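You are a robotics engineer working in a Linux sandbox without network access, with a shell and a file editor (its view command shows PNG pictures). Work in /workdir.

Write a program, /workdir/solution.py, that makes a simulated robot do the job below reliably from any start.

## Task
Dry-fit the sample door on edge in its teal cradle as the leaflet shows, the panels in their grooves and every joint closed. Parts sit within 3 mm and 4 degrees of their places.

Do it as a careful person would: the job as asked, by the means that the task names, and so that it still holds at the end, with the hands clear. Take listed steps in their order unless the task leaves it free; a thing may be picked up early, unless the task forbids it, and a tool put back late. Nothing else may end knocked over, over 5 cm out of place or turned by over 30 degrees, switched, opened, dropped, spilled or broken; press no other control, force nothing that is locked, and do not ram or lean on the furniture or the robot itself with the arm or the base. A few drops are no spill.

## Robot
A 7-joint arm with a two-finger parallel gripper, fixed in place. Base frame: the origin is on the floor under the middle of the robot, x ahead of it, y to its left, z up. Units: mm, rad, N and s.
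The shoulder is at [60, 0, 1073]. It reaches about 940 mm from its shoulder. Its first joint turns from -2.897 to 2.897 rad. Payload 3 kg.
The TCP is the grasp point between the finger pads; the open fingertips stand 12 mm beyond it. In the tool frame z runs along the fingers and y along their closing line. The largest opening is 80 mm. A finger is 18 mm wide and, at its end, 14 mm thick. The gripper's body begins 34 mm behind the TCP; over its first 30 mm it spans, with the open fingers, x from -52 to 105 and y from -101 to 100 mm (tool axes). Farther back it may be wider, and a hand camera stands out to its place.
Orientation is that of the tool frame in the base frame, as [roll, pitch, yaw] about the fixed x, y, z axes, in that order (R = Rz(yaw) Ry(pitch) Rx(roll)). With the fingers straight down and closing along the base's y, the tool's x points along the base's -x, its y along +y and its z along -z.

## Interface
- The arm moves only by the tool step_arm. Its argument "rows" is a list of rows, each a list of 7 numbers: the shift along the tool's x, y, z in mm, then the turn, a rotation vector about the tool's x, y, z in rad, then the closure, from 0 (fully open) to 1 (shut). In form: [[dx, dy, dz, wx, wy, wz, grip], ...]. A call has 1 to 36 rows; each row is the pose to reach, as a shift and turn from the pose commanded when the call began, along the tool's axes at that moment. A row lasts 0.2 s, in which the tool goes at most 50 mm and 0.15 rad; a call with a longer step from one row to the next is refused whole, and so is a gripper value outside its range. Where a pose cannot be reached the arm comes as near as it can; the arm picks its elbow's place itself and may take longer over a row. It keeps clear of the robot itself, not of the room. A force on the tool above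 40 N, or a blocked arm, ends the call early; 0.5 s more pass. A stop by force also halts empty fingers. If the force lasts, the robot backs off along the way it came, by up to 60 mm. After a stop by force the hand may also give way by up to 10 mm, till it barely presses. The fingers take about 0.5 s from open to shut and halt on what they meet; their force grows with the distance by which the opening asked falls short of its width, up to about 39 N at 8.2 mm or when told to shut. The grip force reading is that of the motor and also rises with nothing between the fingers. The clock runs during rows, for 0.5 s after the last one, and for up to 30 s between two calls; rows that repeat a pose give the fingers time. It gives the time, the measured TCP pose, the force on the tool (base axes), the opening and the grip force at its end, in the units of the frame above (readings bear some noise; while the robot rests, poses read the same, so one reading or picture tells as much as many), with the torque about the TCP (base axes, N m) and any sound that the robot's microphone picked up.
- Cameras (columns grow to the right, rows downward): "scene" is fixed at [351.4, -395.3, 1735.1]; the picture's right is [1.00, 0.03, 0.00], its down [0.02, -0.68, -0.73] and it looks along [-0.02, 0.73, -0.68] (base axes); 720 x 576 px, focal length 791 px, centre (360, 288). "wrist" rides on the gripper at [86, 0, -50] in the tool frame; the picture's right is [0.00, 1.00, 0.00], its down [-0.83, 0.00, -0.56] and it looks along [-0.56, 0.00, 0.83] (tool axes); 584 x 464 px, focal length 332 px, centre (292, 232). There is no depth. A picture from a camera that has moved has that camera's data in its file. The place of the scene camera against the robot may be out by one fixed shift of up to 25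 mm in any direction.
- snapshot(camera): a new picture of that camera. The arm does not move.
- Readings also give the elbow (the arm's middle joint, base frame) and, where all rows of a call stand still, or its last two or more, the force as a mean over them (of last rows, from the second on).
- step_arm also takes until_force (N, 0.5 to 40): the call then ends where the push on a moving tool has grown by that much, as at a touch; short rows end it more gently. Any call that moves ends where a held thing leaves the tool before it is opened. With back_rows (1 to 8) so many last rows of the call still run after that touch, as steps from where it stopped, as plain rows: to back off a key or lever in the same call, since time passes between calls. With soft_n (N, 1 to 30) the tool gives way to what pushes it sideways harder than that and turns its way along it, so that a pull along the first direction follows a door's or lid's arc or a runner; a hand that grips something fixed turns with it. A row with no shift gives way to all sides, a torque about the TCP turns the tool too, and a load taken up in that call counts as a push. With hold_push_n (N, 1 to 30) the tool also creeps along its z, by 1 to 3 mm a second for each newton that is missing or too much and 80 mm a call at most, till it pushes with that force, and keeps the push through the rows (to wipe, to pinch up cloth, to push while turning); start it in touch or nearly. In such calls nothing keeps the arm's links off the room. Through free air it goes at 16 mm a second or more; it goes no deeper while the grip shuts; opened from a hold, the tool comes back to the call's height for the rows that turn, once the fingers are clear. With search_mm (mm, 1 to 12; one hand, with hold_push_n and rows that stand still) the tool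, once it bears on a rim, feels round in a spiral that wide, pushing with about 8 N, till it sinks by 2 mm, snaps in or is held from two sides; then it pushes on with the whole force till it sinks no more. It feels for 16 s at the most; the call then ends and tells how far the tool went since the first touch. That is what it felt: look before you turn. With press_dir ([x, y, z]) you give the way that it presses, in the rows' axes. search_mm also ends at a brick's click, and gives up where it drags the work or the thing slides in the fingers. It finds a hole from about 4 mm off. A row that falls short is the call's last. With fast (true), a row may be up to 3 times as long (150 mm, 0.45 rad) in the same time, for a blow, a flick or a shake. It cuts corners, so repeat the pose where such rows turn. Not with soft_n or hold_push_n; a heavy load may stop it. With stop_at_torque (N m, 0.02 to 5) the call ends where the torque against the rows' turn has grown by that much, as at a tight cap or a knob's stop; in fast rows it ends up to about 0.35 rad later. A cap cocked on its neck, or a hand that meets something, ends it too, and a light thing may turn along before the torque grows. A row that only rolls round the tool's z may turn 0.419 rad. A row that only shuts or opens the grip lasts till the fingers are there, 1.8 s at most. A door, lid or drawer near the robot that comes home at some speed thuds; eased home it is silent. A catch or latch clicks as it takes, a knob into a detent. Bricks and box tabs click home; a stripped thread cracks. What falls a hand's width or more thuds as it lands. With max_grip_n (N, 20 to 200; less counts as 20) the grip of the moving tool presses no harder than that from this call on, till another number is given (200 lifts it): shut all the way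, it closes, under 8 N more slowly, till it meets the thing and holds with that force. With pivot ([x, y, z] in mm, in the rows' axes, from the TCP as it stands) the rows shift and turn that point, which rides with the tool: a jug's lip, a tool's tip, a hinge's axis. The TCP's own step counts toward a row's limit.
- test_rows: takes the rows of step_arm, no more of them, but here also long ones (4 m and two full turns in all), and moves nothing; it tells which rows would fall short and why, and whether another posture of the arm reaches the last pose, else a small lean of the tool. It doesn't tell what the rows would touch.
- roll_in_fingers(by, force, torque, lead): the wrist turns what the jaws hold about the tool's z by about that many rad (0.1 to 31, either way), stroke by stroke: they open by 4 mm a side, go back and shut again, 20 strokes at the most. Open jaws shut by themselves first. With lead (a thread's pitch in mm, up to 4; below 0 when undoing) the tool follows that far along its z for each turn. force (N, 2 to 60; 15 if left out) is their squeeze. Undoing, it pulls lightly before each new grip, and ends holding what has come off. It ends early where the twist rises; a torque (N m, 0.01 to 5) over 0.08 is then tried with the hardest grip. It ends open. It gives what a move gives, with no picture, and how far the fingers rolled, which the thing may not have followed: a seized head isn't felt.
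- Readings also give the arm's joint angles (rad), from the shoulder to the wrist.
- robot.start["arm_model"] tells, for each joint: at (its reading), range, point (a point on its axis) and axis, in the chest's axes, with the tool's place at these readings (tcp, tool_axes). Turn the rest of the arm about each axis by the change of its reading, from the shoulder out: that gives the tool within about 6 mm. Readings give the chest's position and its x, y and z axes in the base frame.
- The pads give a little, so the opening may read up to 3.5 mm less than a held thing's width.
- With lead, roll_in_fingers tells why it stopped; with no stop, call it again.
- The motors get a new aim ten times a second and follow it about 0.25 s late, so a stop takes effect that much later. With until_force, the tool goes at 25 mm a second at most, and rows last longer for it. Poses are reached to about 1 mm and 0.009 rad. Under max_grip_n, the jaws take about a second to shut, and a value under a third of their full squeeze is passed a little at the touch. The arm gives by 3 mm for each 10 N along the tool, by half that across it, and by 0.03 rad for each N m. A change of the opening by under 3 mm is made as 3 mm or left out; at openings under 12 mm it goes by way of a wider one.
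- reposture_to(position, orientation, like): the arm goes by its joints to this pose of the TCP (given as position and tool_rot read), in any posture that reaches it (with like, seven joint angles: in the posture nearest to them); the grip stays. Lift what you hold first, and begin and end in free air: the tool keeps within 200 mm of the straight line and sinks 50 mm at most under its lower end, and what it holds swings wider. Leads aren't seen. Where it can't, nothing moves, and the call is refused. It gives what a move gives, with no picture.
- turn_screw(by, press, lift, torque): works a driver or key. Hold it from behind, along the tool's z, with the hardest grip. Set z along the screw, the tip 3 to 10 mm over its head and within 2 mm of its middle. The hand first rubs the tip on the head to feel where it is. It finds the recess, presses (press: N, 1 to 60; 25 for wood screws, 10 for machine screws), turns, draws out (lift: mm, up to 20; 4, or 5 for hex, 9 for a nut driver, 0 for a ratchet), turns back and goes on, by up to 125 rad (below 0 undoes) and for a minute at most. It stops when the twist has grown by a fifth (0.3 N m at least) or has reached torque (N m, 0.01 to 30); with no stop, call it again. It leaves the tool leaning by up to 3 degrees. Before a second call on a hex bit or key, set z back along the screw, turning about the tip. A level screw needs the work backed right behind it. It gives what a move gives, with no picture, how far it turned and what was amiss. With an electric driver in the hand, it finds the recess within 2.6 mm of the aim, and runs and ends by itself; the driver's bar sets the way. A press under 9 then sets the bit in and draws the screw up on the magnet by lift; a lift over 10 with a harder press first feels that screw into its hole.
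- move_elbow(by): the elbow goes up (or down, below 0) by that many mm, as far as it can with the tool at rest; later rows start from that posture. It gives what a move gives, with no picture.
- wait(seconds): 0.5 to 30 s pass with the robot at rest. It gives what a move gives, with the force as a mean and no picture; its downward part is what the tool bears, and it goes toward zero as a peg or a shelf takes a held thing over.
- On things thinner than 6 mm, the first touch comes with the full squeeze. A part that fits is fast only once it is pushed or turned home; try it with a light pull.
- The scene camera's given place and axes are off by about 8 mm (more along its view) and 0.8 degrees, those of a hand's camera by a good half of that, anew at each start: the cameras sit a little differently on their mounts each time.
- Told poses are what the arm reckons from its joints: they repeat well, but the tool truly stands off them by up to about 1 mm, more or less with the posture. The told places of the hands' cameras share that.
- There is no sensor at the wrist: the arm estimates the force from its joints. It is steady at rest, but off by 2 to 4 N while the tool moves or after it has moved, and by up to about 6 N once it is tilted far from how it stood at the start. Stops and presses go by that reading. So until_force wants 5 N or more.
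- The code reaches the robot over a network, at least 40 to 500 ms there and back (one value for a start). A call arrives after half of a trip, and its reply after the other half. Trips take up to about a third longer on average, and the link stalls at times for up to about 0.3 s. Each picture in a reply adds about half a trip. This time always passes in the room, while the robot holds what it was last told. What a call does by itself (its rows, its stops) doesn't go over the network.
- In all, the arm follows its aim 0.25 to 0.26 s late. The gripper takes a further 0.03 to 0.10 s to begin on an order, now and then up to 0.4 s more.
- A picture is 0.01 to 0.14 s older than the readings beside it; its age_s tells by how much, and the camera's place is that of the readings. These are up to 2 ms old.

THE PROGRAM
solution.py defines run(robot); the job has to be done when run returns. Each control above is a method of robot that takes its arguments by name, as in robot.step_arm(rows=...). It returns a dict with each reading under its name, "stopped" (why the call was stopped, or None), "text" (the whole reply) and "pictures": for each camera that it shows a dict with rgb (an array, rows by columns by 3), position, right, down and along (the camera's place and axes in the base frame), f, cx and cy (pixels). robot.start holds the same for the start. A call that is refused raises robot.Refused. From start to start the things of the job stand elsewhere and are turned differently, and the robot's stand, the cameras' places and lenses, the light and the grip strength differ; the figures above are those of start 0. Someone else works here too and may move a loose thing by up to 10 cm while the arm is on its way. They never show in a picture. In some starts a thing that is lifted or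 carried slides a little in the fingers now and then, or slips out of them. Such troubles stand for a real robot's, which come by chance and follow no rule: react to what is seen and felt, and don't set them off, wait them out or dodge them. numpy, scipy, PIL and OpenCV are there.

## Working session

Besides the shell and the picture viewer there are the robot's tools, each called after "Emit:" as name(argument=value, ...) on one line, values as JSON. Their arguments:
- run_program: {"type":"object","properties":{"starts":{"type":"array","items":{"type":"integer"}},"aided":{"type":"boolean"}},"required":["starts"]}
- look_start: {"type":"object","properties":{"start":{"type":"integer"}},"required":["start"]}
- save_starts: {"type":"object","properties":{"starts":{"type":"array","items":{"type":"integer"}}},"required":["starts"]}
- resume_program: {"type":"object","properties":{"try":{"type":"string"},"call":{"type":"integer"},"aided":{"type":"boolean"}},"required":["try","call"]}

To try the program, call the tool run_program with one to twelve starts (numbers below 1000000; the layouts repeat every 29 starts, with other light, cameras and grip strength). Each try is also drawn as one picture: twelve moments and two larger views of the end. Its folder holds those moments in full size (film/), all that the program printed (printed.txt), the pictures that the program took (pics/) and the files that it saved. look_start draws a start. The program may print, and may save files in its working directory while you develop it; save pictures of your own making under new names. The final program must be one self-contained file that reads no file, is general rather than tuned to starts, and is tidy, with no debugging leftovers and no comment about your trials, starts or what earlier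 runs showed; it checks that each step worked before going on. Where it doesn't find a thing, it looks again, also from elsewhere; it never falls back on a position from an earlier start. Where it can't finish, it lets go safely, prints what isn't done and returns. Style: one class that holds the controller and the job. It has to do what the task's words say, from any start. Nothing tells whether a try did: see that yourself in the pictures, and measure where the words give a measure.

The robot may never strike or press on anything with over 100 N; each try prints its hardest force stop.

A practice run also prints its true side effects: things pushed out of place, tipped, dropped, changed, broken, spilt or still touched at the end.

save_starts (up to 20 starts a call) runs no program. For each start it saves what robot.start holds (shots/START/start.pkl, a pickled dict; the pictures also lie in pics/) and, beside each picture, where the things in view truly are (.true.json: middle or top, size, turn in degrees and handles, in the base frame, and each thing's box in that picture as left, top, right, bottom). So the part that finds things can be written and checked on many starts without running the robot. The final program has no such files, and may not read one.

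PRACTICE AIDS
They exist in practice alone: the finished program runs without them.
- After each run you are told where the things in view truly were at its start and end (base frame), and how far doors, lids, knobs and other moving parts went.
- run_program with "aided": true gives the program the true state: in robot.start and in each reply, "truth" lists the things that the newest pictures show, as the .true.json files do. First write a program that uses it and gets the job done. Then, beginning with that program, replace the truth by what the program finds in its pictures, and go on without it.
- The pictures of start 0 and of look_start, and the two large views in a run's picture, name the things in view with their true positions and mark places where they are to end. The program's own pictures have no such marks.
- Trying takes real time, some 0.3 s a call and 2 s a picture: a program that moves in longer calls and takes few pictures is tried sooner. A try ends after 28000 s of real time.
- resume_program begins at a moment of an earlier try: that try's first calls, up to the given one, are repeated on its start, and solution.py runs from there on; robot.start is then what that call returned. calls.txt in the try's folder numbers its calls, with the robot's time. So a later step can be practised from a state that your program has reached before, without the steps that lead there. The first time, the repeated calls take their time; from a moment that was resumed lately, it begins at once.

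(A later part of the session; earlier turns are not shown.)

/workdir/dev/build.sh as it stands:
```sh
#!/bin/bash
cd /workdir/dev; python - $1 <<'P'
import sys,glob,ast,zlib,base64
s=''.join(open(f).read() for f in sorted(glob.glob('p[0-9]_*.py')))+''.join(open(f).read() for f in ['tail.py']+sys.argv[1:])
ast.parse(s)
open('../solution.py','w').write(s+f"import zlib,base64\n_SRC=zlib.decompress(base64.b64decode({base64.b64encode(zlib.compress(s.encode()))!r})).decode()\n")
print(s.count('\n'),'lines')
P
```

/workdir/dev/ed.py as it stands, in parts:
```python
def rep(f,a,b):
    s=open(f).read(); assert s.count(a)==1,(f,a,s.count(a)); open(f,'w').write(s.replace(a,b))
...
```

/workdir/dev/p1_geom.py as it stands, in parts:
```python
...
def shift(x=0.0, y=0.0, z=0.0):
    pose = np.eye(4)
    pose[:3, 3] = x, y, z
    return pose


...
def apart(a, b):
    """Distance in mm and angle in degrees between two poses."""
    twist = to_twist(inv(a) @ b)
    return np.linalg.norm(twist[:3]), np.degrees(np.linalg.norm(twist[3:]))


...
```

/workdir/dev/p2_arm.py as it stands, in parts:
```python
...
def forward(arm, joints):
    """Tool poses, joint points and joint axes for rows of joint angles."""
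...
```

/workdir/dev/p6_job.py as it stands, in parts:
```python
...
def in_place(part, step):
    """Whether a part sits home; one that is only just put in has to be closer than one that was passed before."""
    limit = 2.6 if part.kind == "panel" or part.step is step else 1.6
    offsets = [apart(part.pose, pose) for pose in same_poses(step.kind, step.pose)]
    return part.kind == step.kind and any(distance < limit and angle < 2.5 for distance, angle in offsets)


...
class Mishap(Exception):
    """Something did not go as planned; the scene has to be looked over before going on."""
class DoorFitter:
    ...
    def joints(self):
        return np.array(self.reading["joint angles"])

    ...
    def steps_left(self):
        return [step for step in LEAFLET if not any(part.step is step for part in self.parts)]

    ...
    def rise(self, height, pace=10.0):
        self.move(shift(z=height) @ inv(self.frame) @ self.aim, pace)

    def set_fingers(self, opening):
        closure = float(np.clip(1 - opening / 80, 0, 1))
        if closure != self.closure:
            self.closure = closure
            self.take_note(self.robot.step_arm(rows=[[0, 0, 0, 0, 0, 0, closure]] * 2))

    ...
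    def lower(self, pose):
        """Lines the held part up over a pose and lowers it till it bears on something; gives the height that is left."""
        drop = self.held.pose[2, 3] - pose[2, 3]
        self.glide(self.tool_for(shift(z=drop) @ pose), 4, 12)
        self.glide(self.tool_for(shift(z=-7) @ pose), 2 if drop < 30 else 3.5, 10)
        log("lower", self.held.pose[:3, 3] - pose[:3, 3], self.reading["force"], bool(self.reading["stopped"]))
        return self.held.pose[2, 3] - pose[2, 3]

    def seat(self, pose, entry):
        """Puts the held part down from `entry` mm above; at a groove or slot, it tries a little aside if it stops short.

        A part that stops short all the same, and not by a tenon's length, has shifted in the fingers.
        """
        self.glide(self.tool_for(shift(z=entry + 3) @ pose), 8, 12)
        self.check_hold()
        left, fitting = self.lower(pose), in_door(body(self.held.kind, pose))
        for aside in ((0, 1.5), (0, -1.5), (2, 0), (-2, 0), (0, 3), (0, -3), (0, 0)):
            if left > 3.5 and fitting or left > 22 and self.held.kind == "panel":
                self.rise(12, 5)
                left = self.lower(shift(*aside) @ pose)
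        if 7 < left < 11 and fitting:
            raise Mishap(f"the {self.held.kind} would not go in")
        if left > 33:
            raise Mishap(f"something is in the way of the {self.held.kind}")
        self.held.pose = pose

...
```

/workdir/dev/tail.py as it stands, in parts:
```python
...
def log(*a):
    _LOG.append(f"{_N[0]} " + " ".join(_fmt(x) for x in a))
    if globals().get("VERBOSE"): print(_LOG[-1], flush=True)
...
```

```bash
cd /workdir; ls runs/022_start112; cat runs/022_start112/log.txt | cut -c1-190
```

```text
calls.txt
film
film.png
log.txt
pics
printed.txt
rec.pkl
solution.py
12 kit [0.71 5876] [-1.3 4.6 -4.4 0.22 -0.04 -0.11] lea[-44 179 -11]0.76
12 stock [top[0 110 21]0.81 bot[-26 -115 22]0.80 end[-237 105 9]0.76 mid[-417 -125 9]0.69 pan[311 51 64]0.69 end[-274 -125 9]0.67 pan[311 -60 64]0.65]
12 STEP bottom stile
12 pick bottom stile 0 41 [-26.1 -115 21.8] [0 0 4.5 180 0 0] [0 0 32.5] 0
15 hover bottom stile 0.81 [-0.86 -0.05 0.25 -0 0.03 0.03] [-25.2 -115 22]
19 gap 18.9 21.5 [-0.4 0 2.4]
20 lifted 18.9 [-0.1 -1.1 -2]
25 hold bottom stile 0.8 [-0.09 -0.06 -0.55 -0.02 1.1 -0.17] [0.07 0.44 153.3]
27 hold bottom stile 0.79 [-0.09 -0 -0.52 0.01 1.1 -0.1] [0.28 0.36 120.3]
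29 lower [0.14 0.09 -0.32] [-0.2 -2.2 2] True
35 inspect bottom stile 0.7 [-0.07 0.05 32.5] 0.07 True
35 STEP left end rail
35 pick top stile 0 41 [0.23 110.3 21] [0 0 4.5 180 0 0] [216 95 22.5] 0
38 hover top stile 0.68 [-0.07 -0.63 -0.06 0.07 -0.09 0.03] [0.16 109.7 20.9]
42 gap 18.9 21.7 [0.5 -1.7 2.5]
43 lifted 18.9 [0.8 -2 -2.5]
44 MISHAP the top stile slipped out of the fingers
49 inspect bottom stile 0.7 [-0.04 0.17 32.5] 0.07 True
61 stock [bot[-0 0 33]0.80 top[1 110 21]0.82 end[-237 105 9]0.75 mid[-417 -125 9]0.69 pan[311 51 63]0.68 end[-274 -125 9]0.66 pan[311 -60 64]0.62]
61 STEP left end rail
61 pick top stile 0 41 [0.73 109.8 21.1] [0 0 4.5 180 0 0] [216 95 22.5] 0
64 hover top stile 0.7 [-0.29 -0.5 -0.05 0.06 -0.06 0.04] [0.45 109.3 21]
68 gap 18.9 22.3 [0.5 -2.9 1.9]
69 MISHAP the top stile slipped out of the fingers
75 inspect bottom stile 0.72 [-0.05 0.15 32.5] 0.06 True
87 stock [bot[-0 0 33]0.80 top[1 109 21]0.82 end[-237 105 9]0.73 mid[-417 -125 10]0.70 pan[311 51 63]0.69 end[-273 -125 9]0.66 pan[311 -60 64]0.61]
87 STEP left end rail
87 pick top stile 0 41 [0.54 109.5 20.7] [0 0 4.5 0 180 0] [216 95 22.5] 0
90 hover top stile 0.81 [2.1 -0.69 0.42 0.08 -0.42 0.08] [2.7 108.8 21.1]
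94 gap 18.9 21.9 [-2 -0.3 1.6]
95 lifted 18.9 [0.5 -1.5 -1.8]
99 hold top stile 0.85 [-0.09 0.07 -0.48 0 1 -0.1] [216.9 96.3 63]
101 hold top stile 0.79 [-0.1 0.05 -0.32 0 1.2 -0.24] [217 94.7 31.5]
103 lower [0.49 -0.34 -1.1] [-1.6 -0.9 2.3] True
105 STEP left end rail
105 pick end rail 3.2 72 [-273.2 -124.7 9.1] [0 9 40 94.2 94.2 -49] [-137.5 0 110] 0
111 hover end rail 0.68 [0.2 1 -0.76 0.1 0.26 0.81] [-272.4 -124.9 10.1]
115 gap 44.8 21.7 [-0.4 1.7 1.6]
116 lifted 44.8 [-1.8 1.2 0.2]
122 hold end rail 0.68 [-0.41 -0.57 -0.13 -0.38 -0.18 0.04] [-137.5 0.03 184.5]
124 hold end rail 0.66 [-0.02 -0.1 -0.13 -0.28 -0.19 0.1] [-138.7 -0.19 151.4]
126 lower [-0.98 -0.17 0.03] [-1.9 -0.9 0.4] True
133 inspect end rail 0.65 [-138.3 -0.17 109.9] 0.04 False
133 inspect bottom stile 0.69 [-0 -0.13 32.5] 0.06 True
133 STEP left end rail
133 pick end rail 0 41 [-138.3 -0.17 109.9] [0 0 37 180 0 0] [-137.5 0 110] 0
135 hover end rail 0.53 [-0.38 -0.1 0.22 0.01 -0.11 0.23] [-137.9 -0.08 110.2]
139 gap 18.9 22.5 [0.4 -1.4 1.9]
140 lifted 18.9 [-0.9 -0.6 -0.6]
144 hold end rail 0.63 [-0.16 -0.6 -0.15 0.06 0.15 -0.11] [-137.5 0.05 195.3]
146 hold end rail 0.64 [-0.1 -0.42 -0.15 0.07 0.18 -0.05] [-136.9 -0.35 162.2]
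148 lower [-0.4 0.57 0.32] [0 -0.5 1.3] True
153 inspect end rail 0.68 [-137.8 -0.2 109.9] 0.01 True
153 inspect bottom stile 0.66 [-0 -0.02 32.5] 0.06 True
153 STEP left panel
153 pick panel 0 28 [311 50.6 63.3] [0 0 40.5 180 0 0] [-68.8 0 109.5] 0
155 hover panel 0.63 [-0.53 -0.33 0.12 -0.06 -0.13 -0.24] [310.4 50.3 63.5]
159 gap 5.9 21.9 [-0.6 -0.6 1.1]
160 lifted 5.9 [0 -0.9 -0.7]
165 hold panel 0.53 [-0.63 -0.44 -0.15 -0.11 0.99 -0.16] [-67.7 0.29 280.9]
167 hold panel 0.5 [-0.59 -0.15 -0.23 -0.01 0.93 -0.17] [-68.6 0.19 247.5]
170 lower [-0.59 0.23 -0.31] [-0.6 -0.8 0.5] True
175 inspect end rail 0.58 [-137.8 -0.09 110] 0.03 True
175 inspect panel 0.72 [-70.1 -0.02 109.5] 0.02 True
175 inspect bottom stile 0.64 [-0.03 0.14 32.5] 0.06 True
175 STEP mid rail
175 pick mid rail 1.5 72 [-417 -125 9.7] [0 -4 40 -94.2 94.2 49] [55 0 110] 0
179 hover mid rail 0.64 [-0.09 -0.08 -0.2 -0.76 0.1 0.14] [-416.9 -125.1 9.8]
183 gap 45.1 21.9 [0.1 0.5 1.4]
184 lifted 45.1 [-0.3 0.7 -0.3]
189 hold mid rail 0.71 [-0.32 -0.14 0.08 0.08 0.14 0.21] [55.6 0.66 160.8]
191 hold mid rail 0.72 [-0.31 -0.19 -0.07 0.21 0.64 0.2] [55.9 -1.1 127.1]
193 lower [0.06 -0.72 0] [-2.3 -1.2 0.8] True
200 inspect mid rail 0.59 [55.1 -0.2 110] 0.01 False
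200 inspect end rail 0.59 [-138 -0.08 109.9] 0.04 True
200 inspect panel 0.66 [-70.2 0.03 109.5] 0.02 True
200 inspect bottom stile 0.62 [-0.02 -0.07 32.5] 0.05 True
200 STEP mid rail
200 pick mid rail 0 41 [55.1 -0.2 110] [0 0 37 180 0 0] [0 0 110] 0
202 hover mid rail 0.66 [0.81 0.7 0.21 0.14 -0.09 -0.18] [56 0.5 110.2]
206 gap 18.9 22.3 [-0.3 -1.7 1.7]
207 lifted 18.9 [0.6 -1.2 -0.6]
212 hold mid rail 0.64 [-0.65 -0.63 -0.56 -0.05 0.46 -0.07] [0.34 0.27 279.3]
214 hold mid rail 0.67 [-0.32 -0.27 -0.32 -0.06 0.27 -0.05] [0.37 -0.41 246]
217 lower [0.46 0.17 0.5] [0.4 -0.6 1] True
222 inspect mid rail 0.62 [-0.32 -0.13 110] 0.01 True
222 inspect end rail 0.61 [-137.8 -0.18 109.9] 0.03 True
222 inspect panel 0.62 [-69.2 -0.08 109.5] 0.02 True
222 inspect bottom stile 0.63 [-0.03 0 32.5] 0.01 True
222 STEP right end rail
222 pick end rail 3.3 53 [-237.1 105.4 8.7] [0 6.5 15 69.3 69.3 -69.3] [0 -118 9.5] 0
226 hover end rail 0.65 [-0.1 1.5 0.47 0.21 0.17 -0.7] [-236.7 105.2 10.2]
230 gap 44.6 21.7 [0 -1.2 1.7]
231 lifted 44.6 [1 -1.3 0]
232 MISHAP the end rail slipped out of the fingers
237 inspect mid rail 0.64 [-0.41 -0.18 109.9] 0.01 True
237 inspect end rail 0.59 [-137.8 -0.06 110] 0.02 True
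237 inspect panel 0.64 [-68.8 -0.08 109.5] 0.02 True
237 inspect bottom stile 0.65 [-0.06 -0.07 32.5] 0.03 True
249 stock [bot[-0 -0 33]0.80 mid[-0 -0 110]0.70 pan[-69 -0 109]0.69 end[-138 -0 110]0.66 top[214 95 20]0.77 end[-227 104 9]0.78 pan[311 -60 64]0.65]
249 STEP right end rail
249 pick end rail 0.83 72 [-226.7 103.9 9.1] [0 6.5 0 69.3 69.3 -69.3] [0 -118 9.5] 0
253 hover end rail 0.71 [-0.04 1.7 0.06 0.62 0.07 -1.6] [-226.7 103.8 10.9]
257 gap 44.6 22.1 [0.9 -1.8 2]
258 lifted 44.6 [0.3 -1.3 -0.7]
263 hold end rail 0.62 [-0.71 -0.11 5 0.09 -0.1 -0.18] [0.93 -116.6 43.9]
265 hold end rail 0.62 [-0.7 -0.35 5.2 -0.08 -0.02 -0.16] [0.89 -118.7 17.7]
267 lower [0.22 0.25 0.47] [0.6 -1.5 1.3] True
273 inspect mid rail 0.62 [-0.4 -0.14 109.9] 0 True
273 inspect end rail 0.61 [-137.8 -0.17 109.9] 0.04 True
273 inspect panel 0.67 [-68.3 -0.07 109.5] 0.01 True
273 inspect bottom stile 0.67 [-0.05 0.04 32.5] 0.05 True
273 STEP right end rail
273 pick end rail 2.8 72 [0 -118 9.5] [-0 6.5 -20 39 -39 83.7] [137.5 0 110] 0
277 hover end rail 0.7 [-0.12 0.53 1.5 -0.12 0.32 -0.18] [0.12 -116.5 10]
281 gap 45.1 22.1 [-0.8 -0.7 0.8]
282 lifted 45.1 [-0.7 -1.2 -1.5]
288 hold end rail 0.74 [0.89 0.1 -0.3 0.18 -0.11 -0.04] [138.3 -0.23 194.7]
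290 hold end rail 0.72 [0.53 -0.05 0.4 0.24 0.13 -0.06] [138.3 -0.04 162]
292 lower [0.74 0.46 -0.19] [0.7 -0.4 0.7] True
299 inspect mid rail 0.61 [-0.22 -0.14 109.9] 0.01 True
299 inspect end rail 0.5 [-137.8 -0.1 109.9] 0.02 True
299 inspect end rail 0.56 [137.7 -0.1 109.9] 0.01 True
299 inspect panel 0.66 [-70.6 -0.07 109.5] 0.01 True
299 inspect bottom stile 0.61 [0 0.01 32.5] 0.05 True
299 STEP right panel
299 pick panel 0 28 [311.1 -60.2 63.8] [0 0 40.5 180 0 0] [68.8 0 109.5] 0
301 hover panel 0.66 [-1.1 -0.04 0.12 -0.39 -0.06 0.33] [310 -60.3 64]
305 gap 5.9 22.1 [-0.6 -1.4 2.6]
306 lifted 5.9 [0.2 -1.8 -0.6]
311 hold panel 0.47 [0.37 -0.26 -0.13 -0.08 -0.06 -0.1] [69.6 0.41 281.2]
313 hold panel 0.46 [0.37 -0.36 -0.14 -0.01 -0.13 -0.13] [69.3 0.51 247.5]
316 lower [0.04 0.25 0.82] [1.4 -1.5 1.1] True
321 inspect mid rail 0.46 [-0.55 -0.07 110] 0 True
321 inspect end rail 0.55 [-137.8 -0.08 110] 0.06 True
321 inspect end rail 0.47 [137.3 -0.16 109.9] 0.03 True
321 inspect panel 0.7 [-68.9 -0.08 109.4] 0.02 True
321 inspect panel 0.65 [67.4 -0.27 109.4] 0.06 True
321 inspect bottom stile 0.61 [-0.02 0.13 32.5] 0.05 True
321 STEP top stile
321 pick top stile 0.42 41 [213.9 95.4 19.8] [0 0 9.5 180 0 0] [0 0 187.5] 0
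324 hover top stile 0.59 [0.01 -0.17 -0.02 0.02 -0.16 -0.32] [213.9 95.2 19.8]
328 gap 18.9 21.9 [0.6 -1.1 1.2]
329 lifted 18.9 [0.3 -0.1 -3]
334 hold top stile 0.46 [-0.02 -0.25 -0.19 -0.05 0.09 0.14] [0.76 0.38 238.7]
336 hold top stile 0.79 [-0.28 0.01 -0.47 -0.01 1.6 -0.31] [0.56 0.24 206]
338 lower [0.34 0.7 -1.5] [1.1 -1.8 2] True
343 inspect top stile 0.74 [0.43 0.16 187.3] 0.05 True
343 inspect mid rail 0.55 [-0.53 -0.1 110] 0.02 True
343 inspect end rail 0.48 [-137.8 -0.08 110] 0.07 True
343 inspect end rail 0.52 [137.6 0.09 110] 0.02 True
343 inspect panel 1 [-68.9 0 109.5] 0 True
343 inspect panel 1 [67.4 0 109.5] 0 True
343 inspect bottom stile 0.57 [0.01 0.26 32.6] 0.02 True
343 END  3
```

View /workdir/runs/022_start112/film.png

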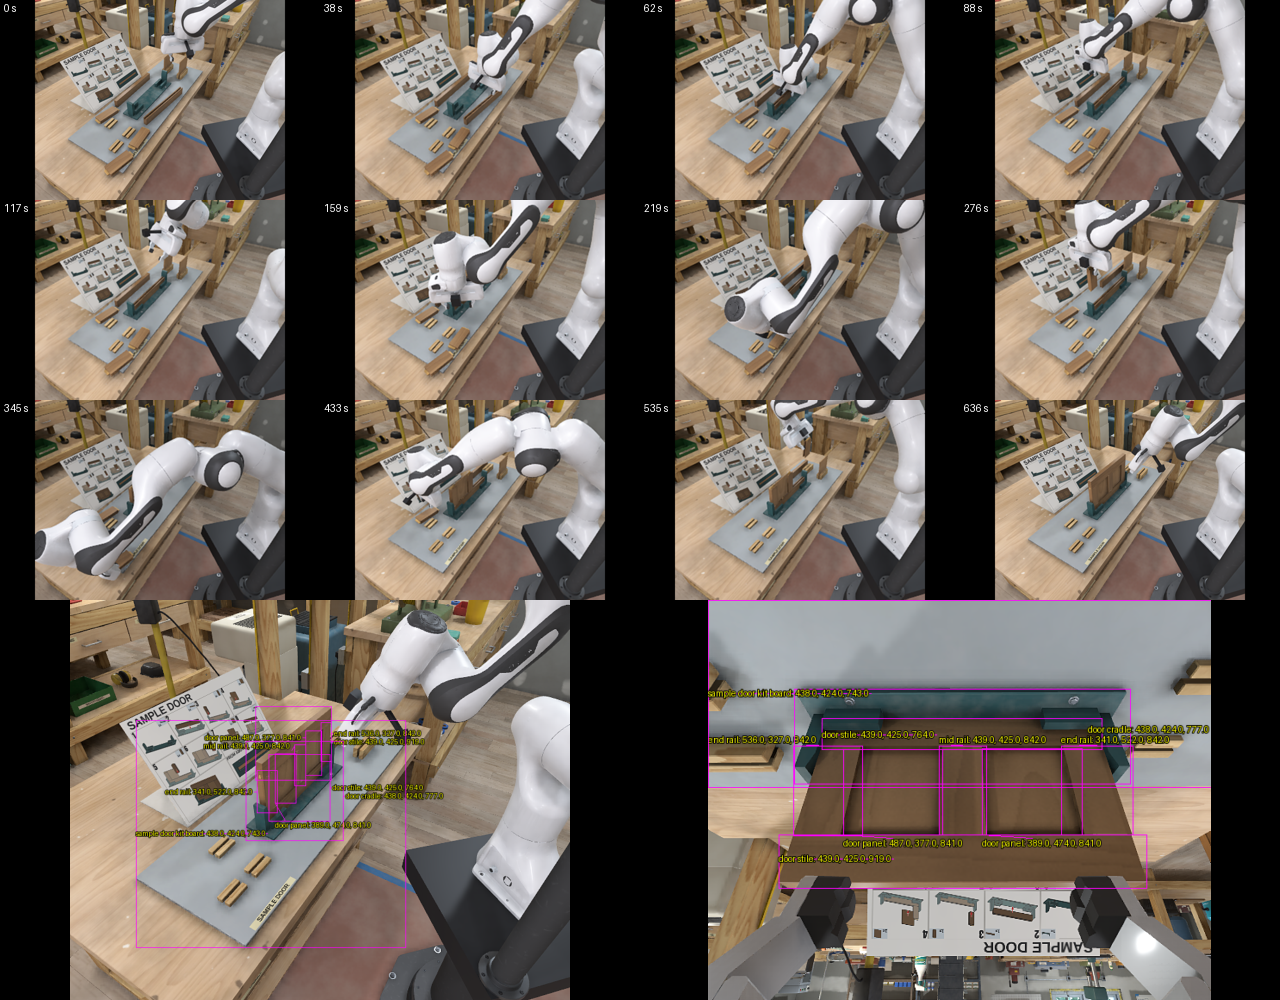

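```bash
cd /workdir/runs; for d in 022_*; do echo "== $d"; grep -E "MISHAP|REFUSED|short|drag|Trace" $d/log.txt | cut -c1-170; n=$(tail -1 $d/log.txt | cut -d' ' -f1); grep "^$n inspect" $d/log.txt | awk '{printf "%s %s %s | ", substr($3,1,3), ($3=="panel"?$4:$5), ($3=="panel"?$5:$6)}'; echo; grep " pick " $d/log.txt | awk '{printf "%s%s ", substr($3,1,3), ($3=="panel"?$4:$5)}'; echo; done
```

```text
== 022_start112
44 MISHAP the top stile slipped out of the fingers
69 MISHAP the top stile slipped out of the fingers
232 MISHAP the end rail slipped out of the fingers
top 0.74 [0.43 | mid 0.55 [-0.53 | end 0.48 [-137.8 | end 0.52 [137.6 | pan 1 [-68.9 | pan 1 [67.4 | bot 0.57 [0.01 | 
bot0 top0 top0 top0 end3.2 end0 pan0 mid1.5 mid0 end3.3 end0.83 end2.8 pan0 top0.42 
== 022_start113
top 0.77 [0.44 | end 0.65 [137.3 | end 0.51 [-137.6 | mid 0.66 [0.19 | pan 1 [67.6 | pan 1 [-69.4 | bot 0.7 [-0.03 | 
bot0 top1.2 end1.8 end1.3 pan0 mid0 mid0 end3.2 pan0 top0.75 
== 022_start114
187 REFUSED reposture_to it found no way there; nothing moved
top 0.72 [-1.5 | mid 0.55 [-2.1 | end 0.65 [137.6 | end 0.48 [-138 | pan 1 [66.6 | pan 1 [-70.2 | bot 0.68 [0.02 | 
bot0 top2.9 end1.3 pan0 mid0.83 mid0 end3.2 end1.3 pan0 top0 
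== 022_start115
112 REFUSED reposture_to it found no way there; nothing moved
184 REFUSED reposture_to it found no way there; nothing moved
top 0.71 [0.32 | mid 0.62 [-0.7 | end 0.52 [-138 | end 0.52 [137.8 | pan 1 [-68.7 | pan 1 [66.9 | bot 0.53 [0 | 
bot0 top2.9 end0.5 pan0 mid1.7 mid0 end2.3 end1.3 pan0 top0 
== 022_start116
67 REFUSED reposture_to it found no way there; nothing moved
69 REFUSED reposture_to it found no way there; nothing moved
top 0.76 [1.5 | end 0.49 [-137.9 | mid 0.65 [-0.81 | end 0.65 [137.4 | pan 1 [67.2 | pan 1 [-69.2 | bot 0.69 [-0.06 | 
bot0 top0 end0.83 pan0 mid0 mid0 end2.7 pan0 top0 
== 022_start117
103 MISHAP the mid rail is no longer where it was
200 REFUSED reposture_to it found no way there; nothing moved
top 0.79 [1.1 | end 0.57 [-138 | end 0.61 [137.9 | mid 0.62 [-0.51 | pan 1 [-70 | pan 1 [67.2 | bot 0.69 [-0.02 | 
bot0 top0 end3.3 pan0 mid0.83 mid0.5 mid0 end3.3 end0.83 end0 pan0 top0 
== 022_start118
top 0.84 [0.44 | mid 0.58 [-0.08 | end 0.54 [-137.6 | end 0.59 [137.4 | pan 1 [68.9 | pan 1 [-69 | bot 0.63 [0.04 | 
bot0 top0 end1.3 pan0 mid2.3 mid0.83 mid0 end2.7 pan0 top0 
== 022_start119
176 REFUSED reposture_to it found no way there; nothing moved
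top 0.78 [1.1 | end 0.61 [-137.9 | end 0.64 [137.8 | mid 0.72 [0.2 | pan 1 [68.1 | pan 1 [-68.9 | bot 0.81 [0.02 | 
bot0 top0 end0.83 pan0 mid0.83 mid0 end1.5 end2.3 pan0 top0.75 top0 
== 022_start120
top 0.8 [0.64 | end 0.64 [137.6 | mid 0.67 [-0.7 | end 0.56 [-137.6 | pan 1 [67.4 | pan 1 [-69.1 | bot 0.76 [-0.08 | 
bot2 top0 end0.83 pan0 mid0 mid0 end2.8 pan0 top0 
== 022_start121
top 0.75 [1.4 | mid 0.64 [-0.38 | end 0.64 [-138.1 | end 0.68 [137.6 | pan 1 [-68.5 | pan 1 [67.4 | bot 0.64 [-0.04 | 
bot0 top0 end0.83 pan0 mid3.3 mid0.83 mid0 end2.3 end0.83 pan0 top0 
== 022_start122
53 drag end rail [-295.1 126.1 9.5] [-277.4 143.7 9.5] [25 30] 12 0.37
63 dragged -3.8 [-3.8 1.8 6.6] None
80 drag end rail [-279.2 142 9.1] [-254.2 142 9.1] [25 0] 22 0.03
88 dragged -3.7 [-1.3 2.5 9.4] None
182 REFUSED reposture_to it found no way there; nothing moved
185 REFUSED reposture_to it found no way there; nothing moved
top 0.76 [0.92 | end 0.61 [-138.4 | mid 0.52 [-0.83 | end 0.55 [136.2 | pan 1 [-68.5 | pan 1 [67.8 | bot 0.64 [-0.03 | 
bot0 top0.42 end1 end0 pan0 mid1.3 mid0 end1.7 pan0 top0 
== 022_start123
53 drag end rail [-290.2 118.4 9.2] [-307.9 100.7 9.2] [25 0] 56 -2.6
63 dragged -3.6 [-0.3 -6.7 7.2] None
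90 REFUSED reposture_to it found no way there; nothing moved
top 0.76 [1.3 | mid 0.56 [-0.97 | end 0.56 [137.1 | end 0.48 [-138.3 | pan 1 [67.6 | pan 1 [-68.5 | bot 0.65 [-0.01 | 
bot2 top0 end4.2 end0.5 pan0 mid3.3 mid0 end0.83 pan0 top0 
```

```bash
cd /workdir/runs; grep -E "STEP|pick|inspect mid|lower|hold" 022_start114/log.txt | cut -c1-150 | sed -n 20,80p; echo; grep -E "STEP|pick|inspect|lower|hold|hover" 022_start119/log.txt | cut -c1-150 | tail -28
```

```text
97 lower [0.1 0.19 0.48] [2.8 1.6 3.1] True
102 STEP mid rail
102 pick mid rail 0.83 72 [-353.1 -113.2 10.2] [-0 6.5 -40 35.2 -35.2 84.9] [55 0 110] 0
117 hold mid rail 0.85 [0.77 0.13 0.15 0.18 -0.15 0.03] [53.9 -0.34 159.3]
119 hold mid rail 0.83 [0.29 -0.05 0.23 0.13 0.12 -0.12] [54.4 -0.27 128.1]
121 lower [-0.01 0 -0.24] [1.4 0 1.4] True
128 inspect mid rail 0.68 [55.2 -0.14 110] 0.01 False
128 STEP mid rail
128 pick mid rail 0 41 [55.2 -0.14 110] [0 0 37 180 0 0] [0 0 110] 0
140 hold mid rail 0.71 [-0.04 0.1 -0.4 0.02 0.36 -0] [1.1 -0.2 279.1]
142 hold mid rail 0.61 [0.14 0.11 -0.17 0.02 -0.1 -0.01] [0.78 -0.29 245.5]
145 lower [0.44 0.4 0.62] [0 0 3.2] True
150 inspect mid rail 0.76 [0.25 -0.09 110] 0.01 True
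150 STEP right end rail
150 pick end rail 3.2 72 [-304.5 134.9 9.6] [0 9 0 64.8 72 -64.8] [0 -118 9.5] 6
164 hold end rail 0.34 [0.31 -0.5 0.74 0.12 -0.05 -0.17] [0.45 -117.7 47.9]
166 hold end rail 0.34 [0.22 -0.35 0.63 0.17 -0.04 -0.16] [0.95 -118.3 17.7]
168 lower [0.41 0.58 2.7] [1.9 0.6 1.3] True
174 inspect mid rail 0.79 [0.24 -0.05 110] 0.03 True
174 STEP right end rail
174 pick end rail 1.3 72 [0 -118 9.5] [-0 6.5 -40 39 -39 83.7] [137.5 0 110] 0
192 hold end rail 0.85 [0.59 -0.08 0.41 -0.24 0.34 0.12] [137.8 -0.29 193.8]
194 hold end rail 0.82 [0.74 0.05 0.51 -0.34 0.28 0.1] [137.4 -0.29 161.5]
196 lower [-0.2 0.79 1.2] [5.9 2 2.6] True
202 inspect mid rail 0.78 [0.35 -0.19 109.9] 0.01 True
202 STEP right panel
202 pick panel 0 28 [310.6 -59.7 64.6] [0 0 40.5 180 0 0] [68.8 0 109.5] 0
214 hold panel 0.33 [-0.74 -0.21 -0.08 -0.17 0.06 0.09] [68.5 -0.1 280.8]
216 hold panel 0.33 [-0.4 -0.27 -0.02 -0.16 -0.14 0.2] [68.5 0.16 247.5]
219 lower [-0.01 0.42 15.3] [0.3 0.8 4.1] True
222 lower [-0.08 0.21 15.5] [0.8 0.9 2.1] True
225 lower [0.12 0.66 15.5] [0.6 1.7 3.9] True
228 lower [-0.32 0.03 15.6] [1.6 -0.1 2.8] True
231 lower [0.56 0.66 15.3] [3.1 -0.2 3.2] True
234 lower [0.04 0.25 15.6] [1.4 0 2.2] True
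237 lower [0.19 1.3 15.4] [1.6 0.9 4.3] True
240 lower [0.05 0.31 15.4] [1.4 -1.3 2] True
245 inspect mid rail 0.7 [-2.1 -0.28 109.9] 0.02 True
245 STEP top stile
245 pick top stile 0 41 [216 95 22.5] [0 0 4.5 180 0 0] [0 0 187.5] 0
259 hold top stile 0.91 [0.01 0.07 0.15 0.02 -0.16 -0.01] [0.25 -0.35 238.3]
261 hold top stile 0.85 [0.01 0.17 0.25 0.05 -0.17 0.01] [-0.04 0.1 205.1]
263 lower [-0.48 0.95 1.2] [1.4 0.3 2] True
268 inspect mid rail 0.55 [-2.1 -0.15 110] 0.01 True

214 inspect panel 0.81 [68.1 -0.32 109.4] 0.05 True
214 inspect panel 0.73 [-68.9 -0.07 109.5] 0.01 True
214 inspect bottom stile 0.74 [0.05 0.32 32.5] 0.07 True
214 STEP top stile
214 pick top stile 0.75 41 [216 95 22.5] [0 0 4.5 177 0 0] [0 0 187.5] 3
218 hover top stile 0.85 [-0.32 0.79 -0.07 -0.01 -0.13 0.29] [215.7 95.8 22.4]
228 hold top stile 0.95 [0 0.31 -0.26 0.03 -0.02 0.04] [0.15 0.01 239.6]
230 hold top stile 0.94 [-0.01 0.07 -0.29 -0.02 0.16 -0.05] [-0.23 0.35 205.7]
232 lower [0.27 0.7 0.45] [2 -1 -2.5] True
237 inspect top stile 0.76 [3 -0.09 187.5] 0.08 False
237 inspect end rail 0.6 [-137.8 -0.04 110] 0.06 True
237 inspect end rail 0.63 [137.8 -0 110] 0.01 True
237 inspect mid rail 0.67 [0.25 -0.08 110] 0.01 True
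237 inspect panel 1 [68.1 0 109.5] 0 True
237 inspect panel 1 [-68.9 0 109.5] 0 True
237 inspect bottom stile 0.73 [0.06 0.42 32.6] 0.05 True
237 STEP top stile
237 pick top stile 0 41 [3 -0.09 187.5] [0 0 4.5 180 0 0] [0 0 187.5] 0
239 hover top stile 0.91 [-0.93 0.42 0.31 -0.12 0.09 0.12] [2.1 0.33 187.8]
244 hold top stile 0.62 [-0.03 0.05 -0.07 0 0.44 0.07] [1.3 0.2 187.9]
247 lower [-0.06 0.55 0.02] [-1.7 -0.9 -1.5] True
252 inspect top stile 0.78 [1.1 0.39 187.4] 0.08 True
252 inspect end rail 0.61 [-137.9 -0.03 110] 0.05 True
252 inspect end rail 0.64 [137.8 0.02 110] 0.01 True
252 inspect mid rail 0.72 [0.2 -0.02 110] 0.01 True
252 inspect panel 1 [68.1 0 109.5] 0 True
252 inspect panel 1 [-68.9 0 109.5] 0 True
252 inspect bottom stile 0.81 [0.02 0.39 32.6] 0.03 True
```

```bash
cd /workdir/dev; cat ed.py; python - <<'P'
from ed import *
rep('p6_job.py','''        for aside in ((0, 1.5), (0, -1.5), (2, 0), (-2, 0), (0, 3), (0, -3), (0, 0)):
            if left > 3.5 and fitting or left > 22 and self.held.kind == "panel":
                self.rise(12, 5)
                left = self.lower(shift(*aside) @ pose)
''','''        panel = self.held.kind == "panel"
        for x, y in ((0, 1.5), (0, -1.5), (2, 0), (-2, 0), (0, 3), (0, -3), (0, 0)):
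            if left > (33 if panel and x else 3.5 if fitting else 22 if panel else np.inf):
                self.rise(12, 5)
                left = self.lower(shift(x, y) @ pose)
''')
rep('p6_job.py','limit = 2.6 if part.kind == "panel" or part.step is step else 1.6','limit = 2.6 if part.kind == "panel" else 2.3 if part.step is step else 1.6')
P
cat > x_drop.py <<'P'


DROPS = [["bottom stile"], ["top stile"], ["top stile"], ["top stile 2"], ["top stile 2"], ["bottom stile"]]
EXTRA = ["end rail", "mid rail", "end rail 2"]
class Dropper(DoorFitter):
    armed = None
    def swing(self, joints, splits=3):
        name = self.held and self.held.kind + (" 2" if self.held.kind != "mid rail" and len(self.steps_left()) <= 3 else "")
        if name in self.todo and self.rng.random() < (0.6 if apart(forward(self.arm, joints[None])[0][0], self.frame @ self.errand.end.pose)[0] > 260 else 1):
            self.todo.remove(name)
            super().swing(self.joints + (joints - self.joints) * self.rng.uniform(0.05, 1))
            part, self.held = self.held, None
            log("DROPPED", part.kind, part.pose[:3, 3])
            self.set_fingers(self.gap + 12)
            part.pose = self.errand.start.pose
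            raise Mishap("dropped")
        super().swing(joints, splits)
    def work(self):
        self.rng = rng = np.random.default_rng(int(abs(self.robot.start["pictures"]["scene"]["f"]) * 1000))
        self.todo = list(DROPS[rng.integers(len(DROPS))]) + ([EXTRA[rng.integers(len(EXTRA))]] if EXTRA else [])
        log("TODO", self.todo)
        super().work()
def _run(robot): Dropper(robot).work()
P
./build.sh x_drop.py
```

```text
def rep(f,a,b):
    s=open(f).read(); assert s.count(a)==1,(f,a,s.count(a)); open(f,'w').write(s.replace(a,b))
def between(f,a,b,new):
    s=open(f).read(); i=s.index(a); j=s.index(b,i); open(f,'w').write(s[:i]+new+s[j:])
1734 lines
```

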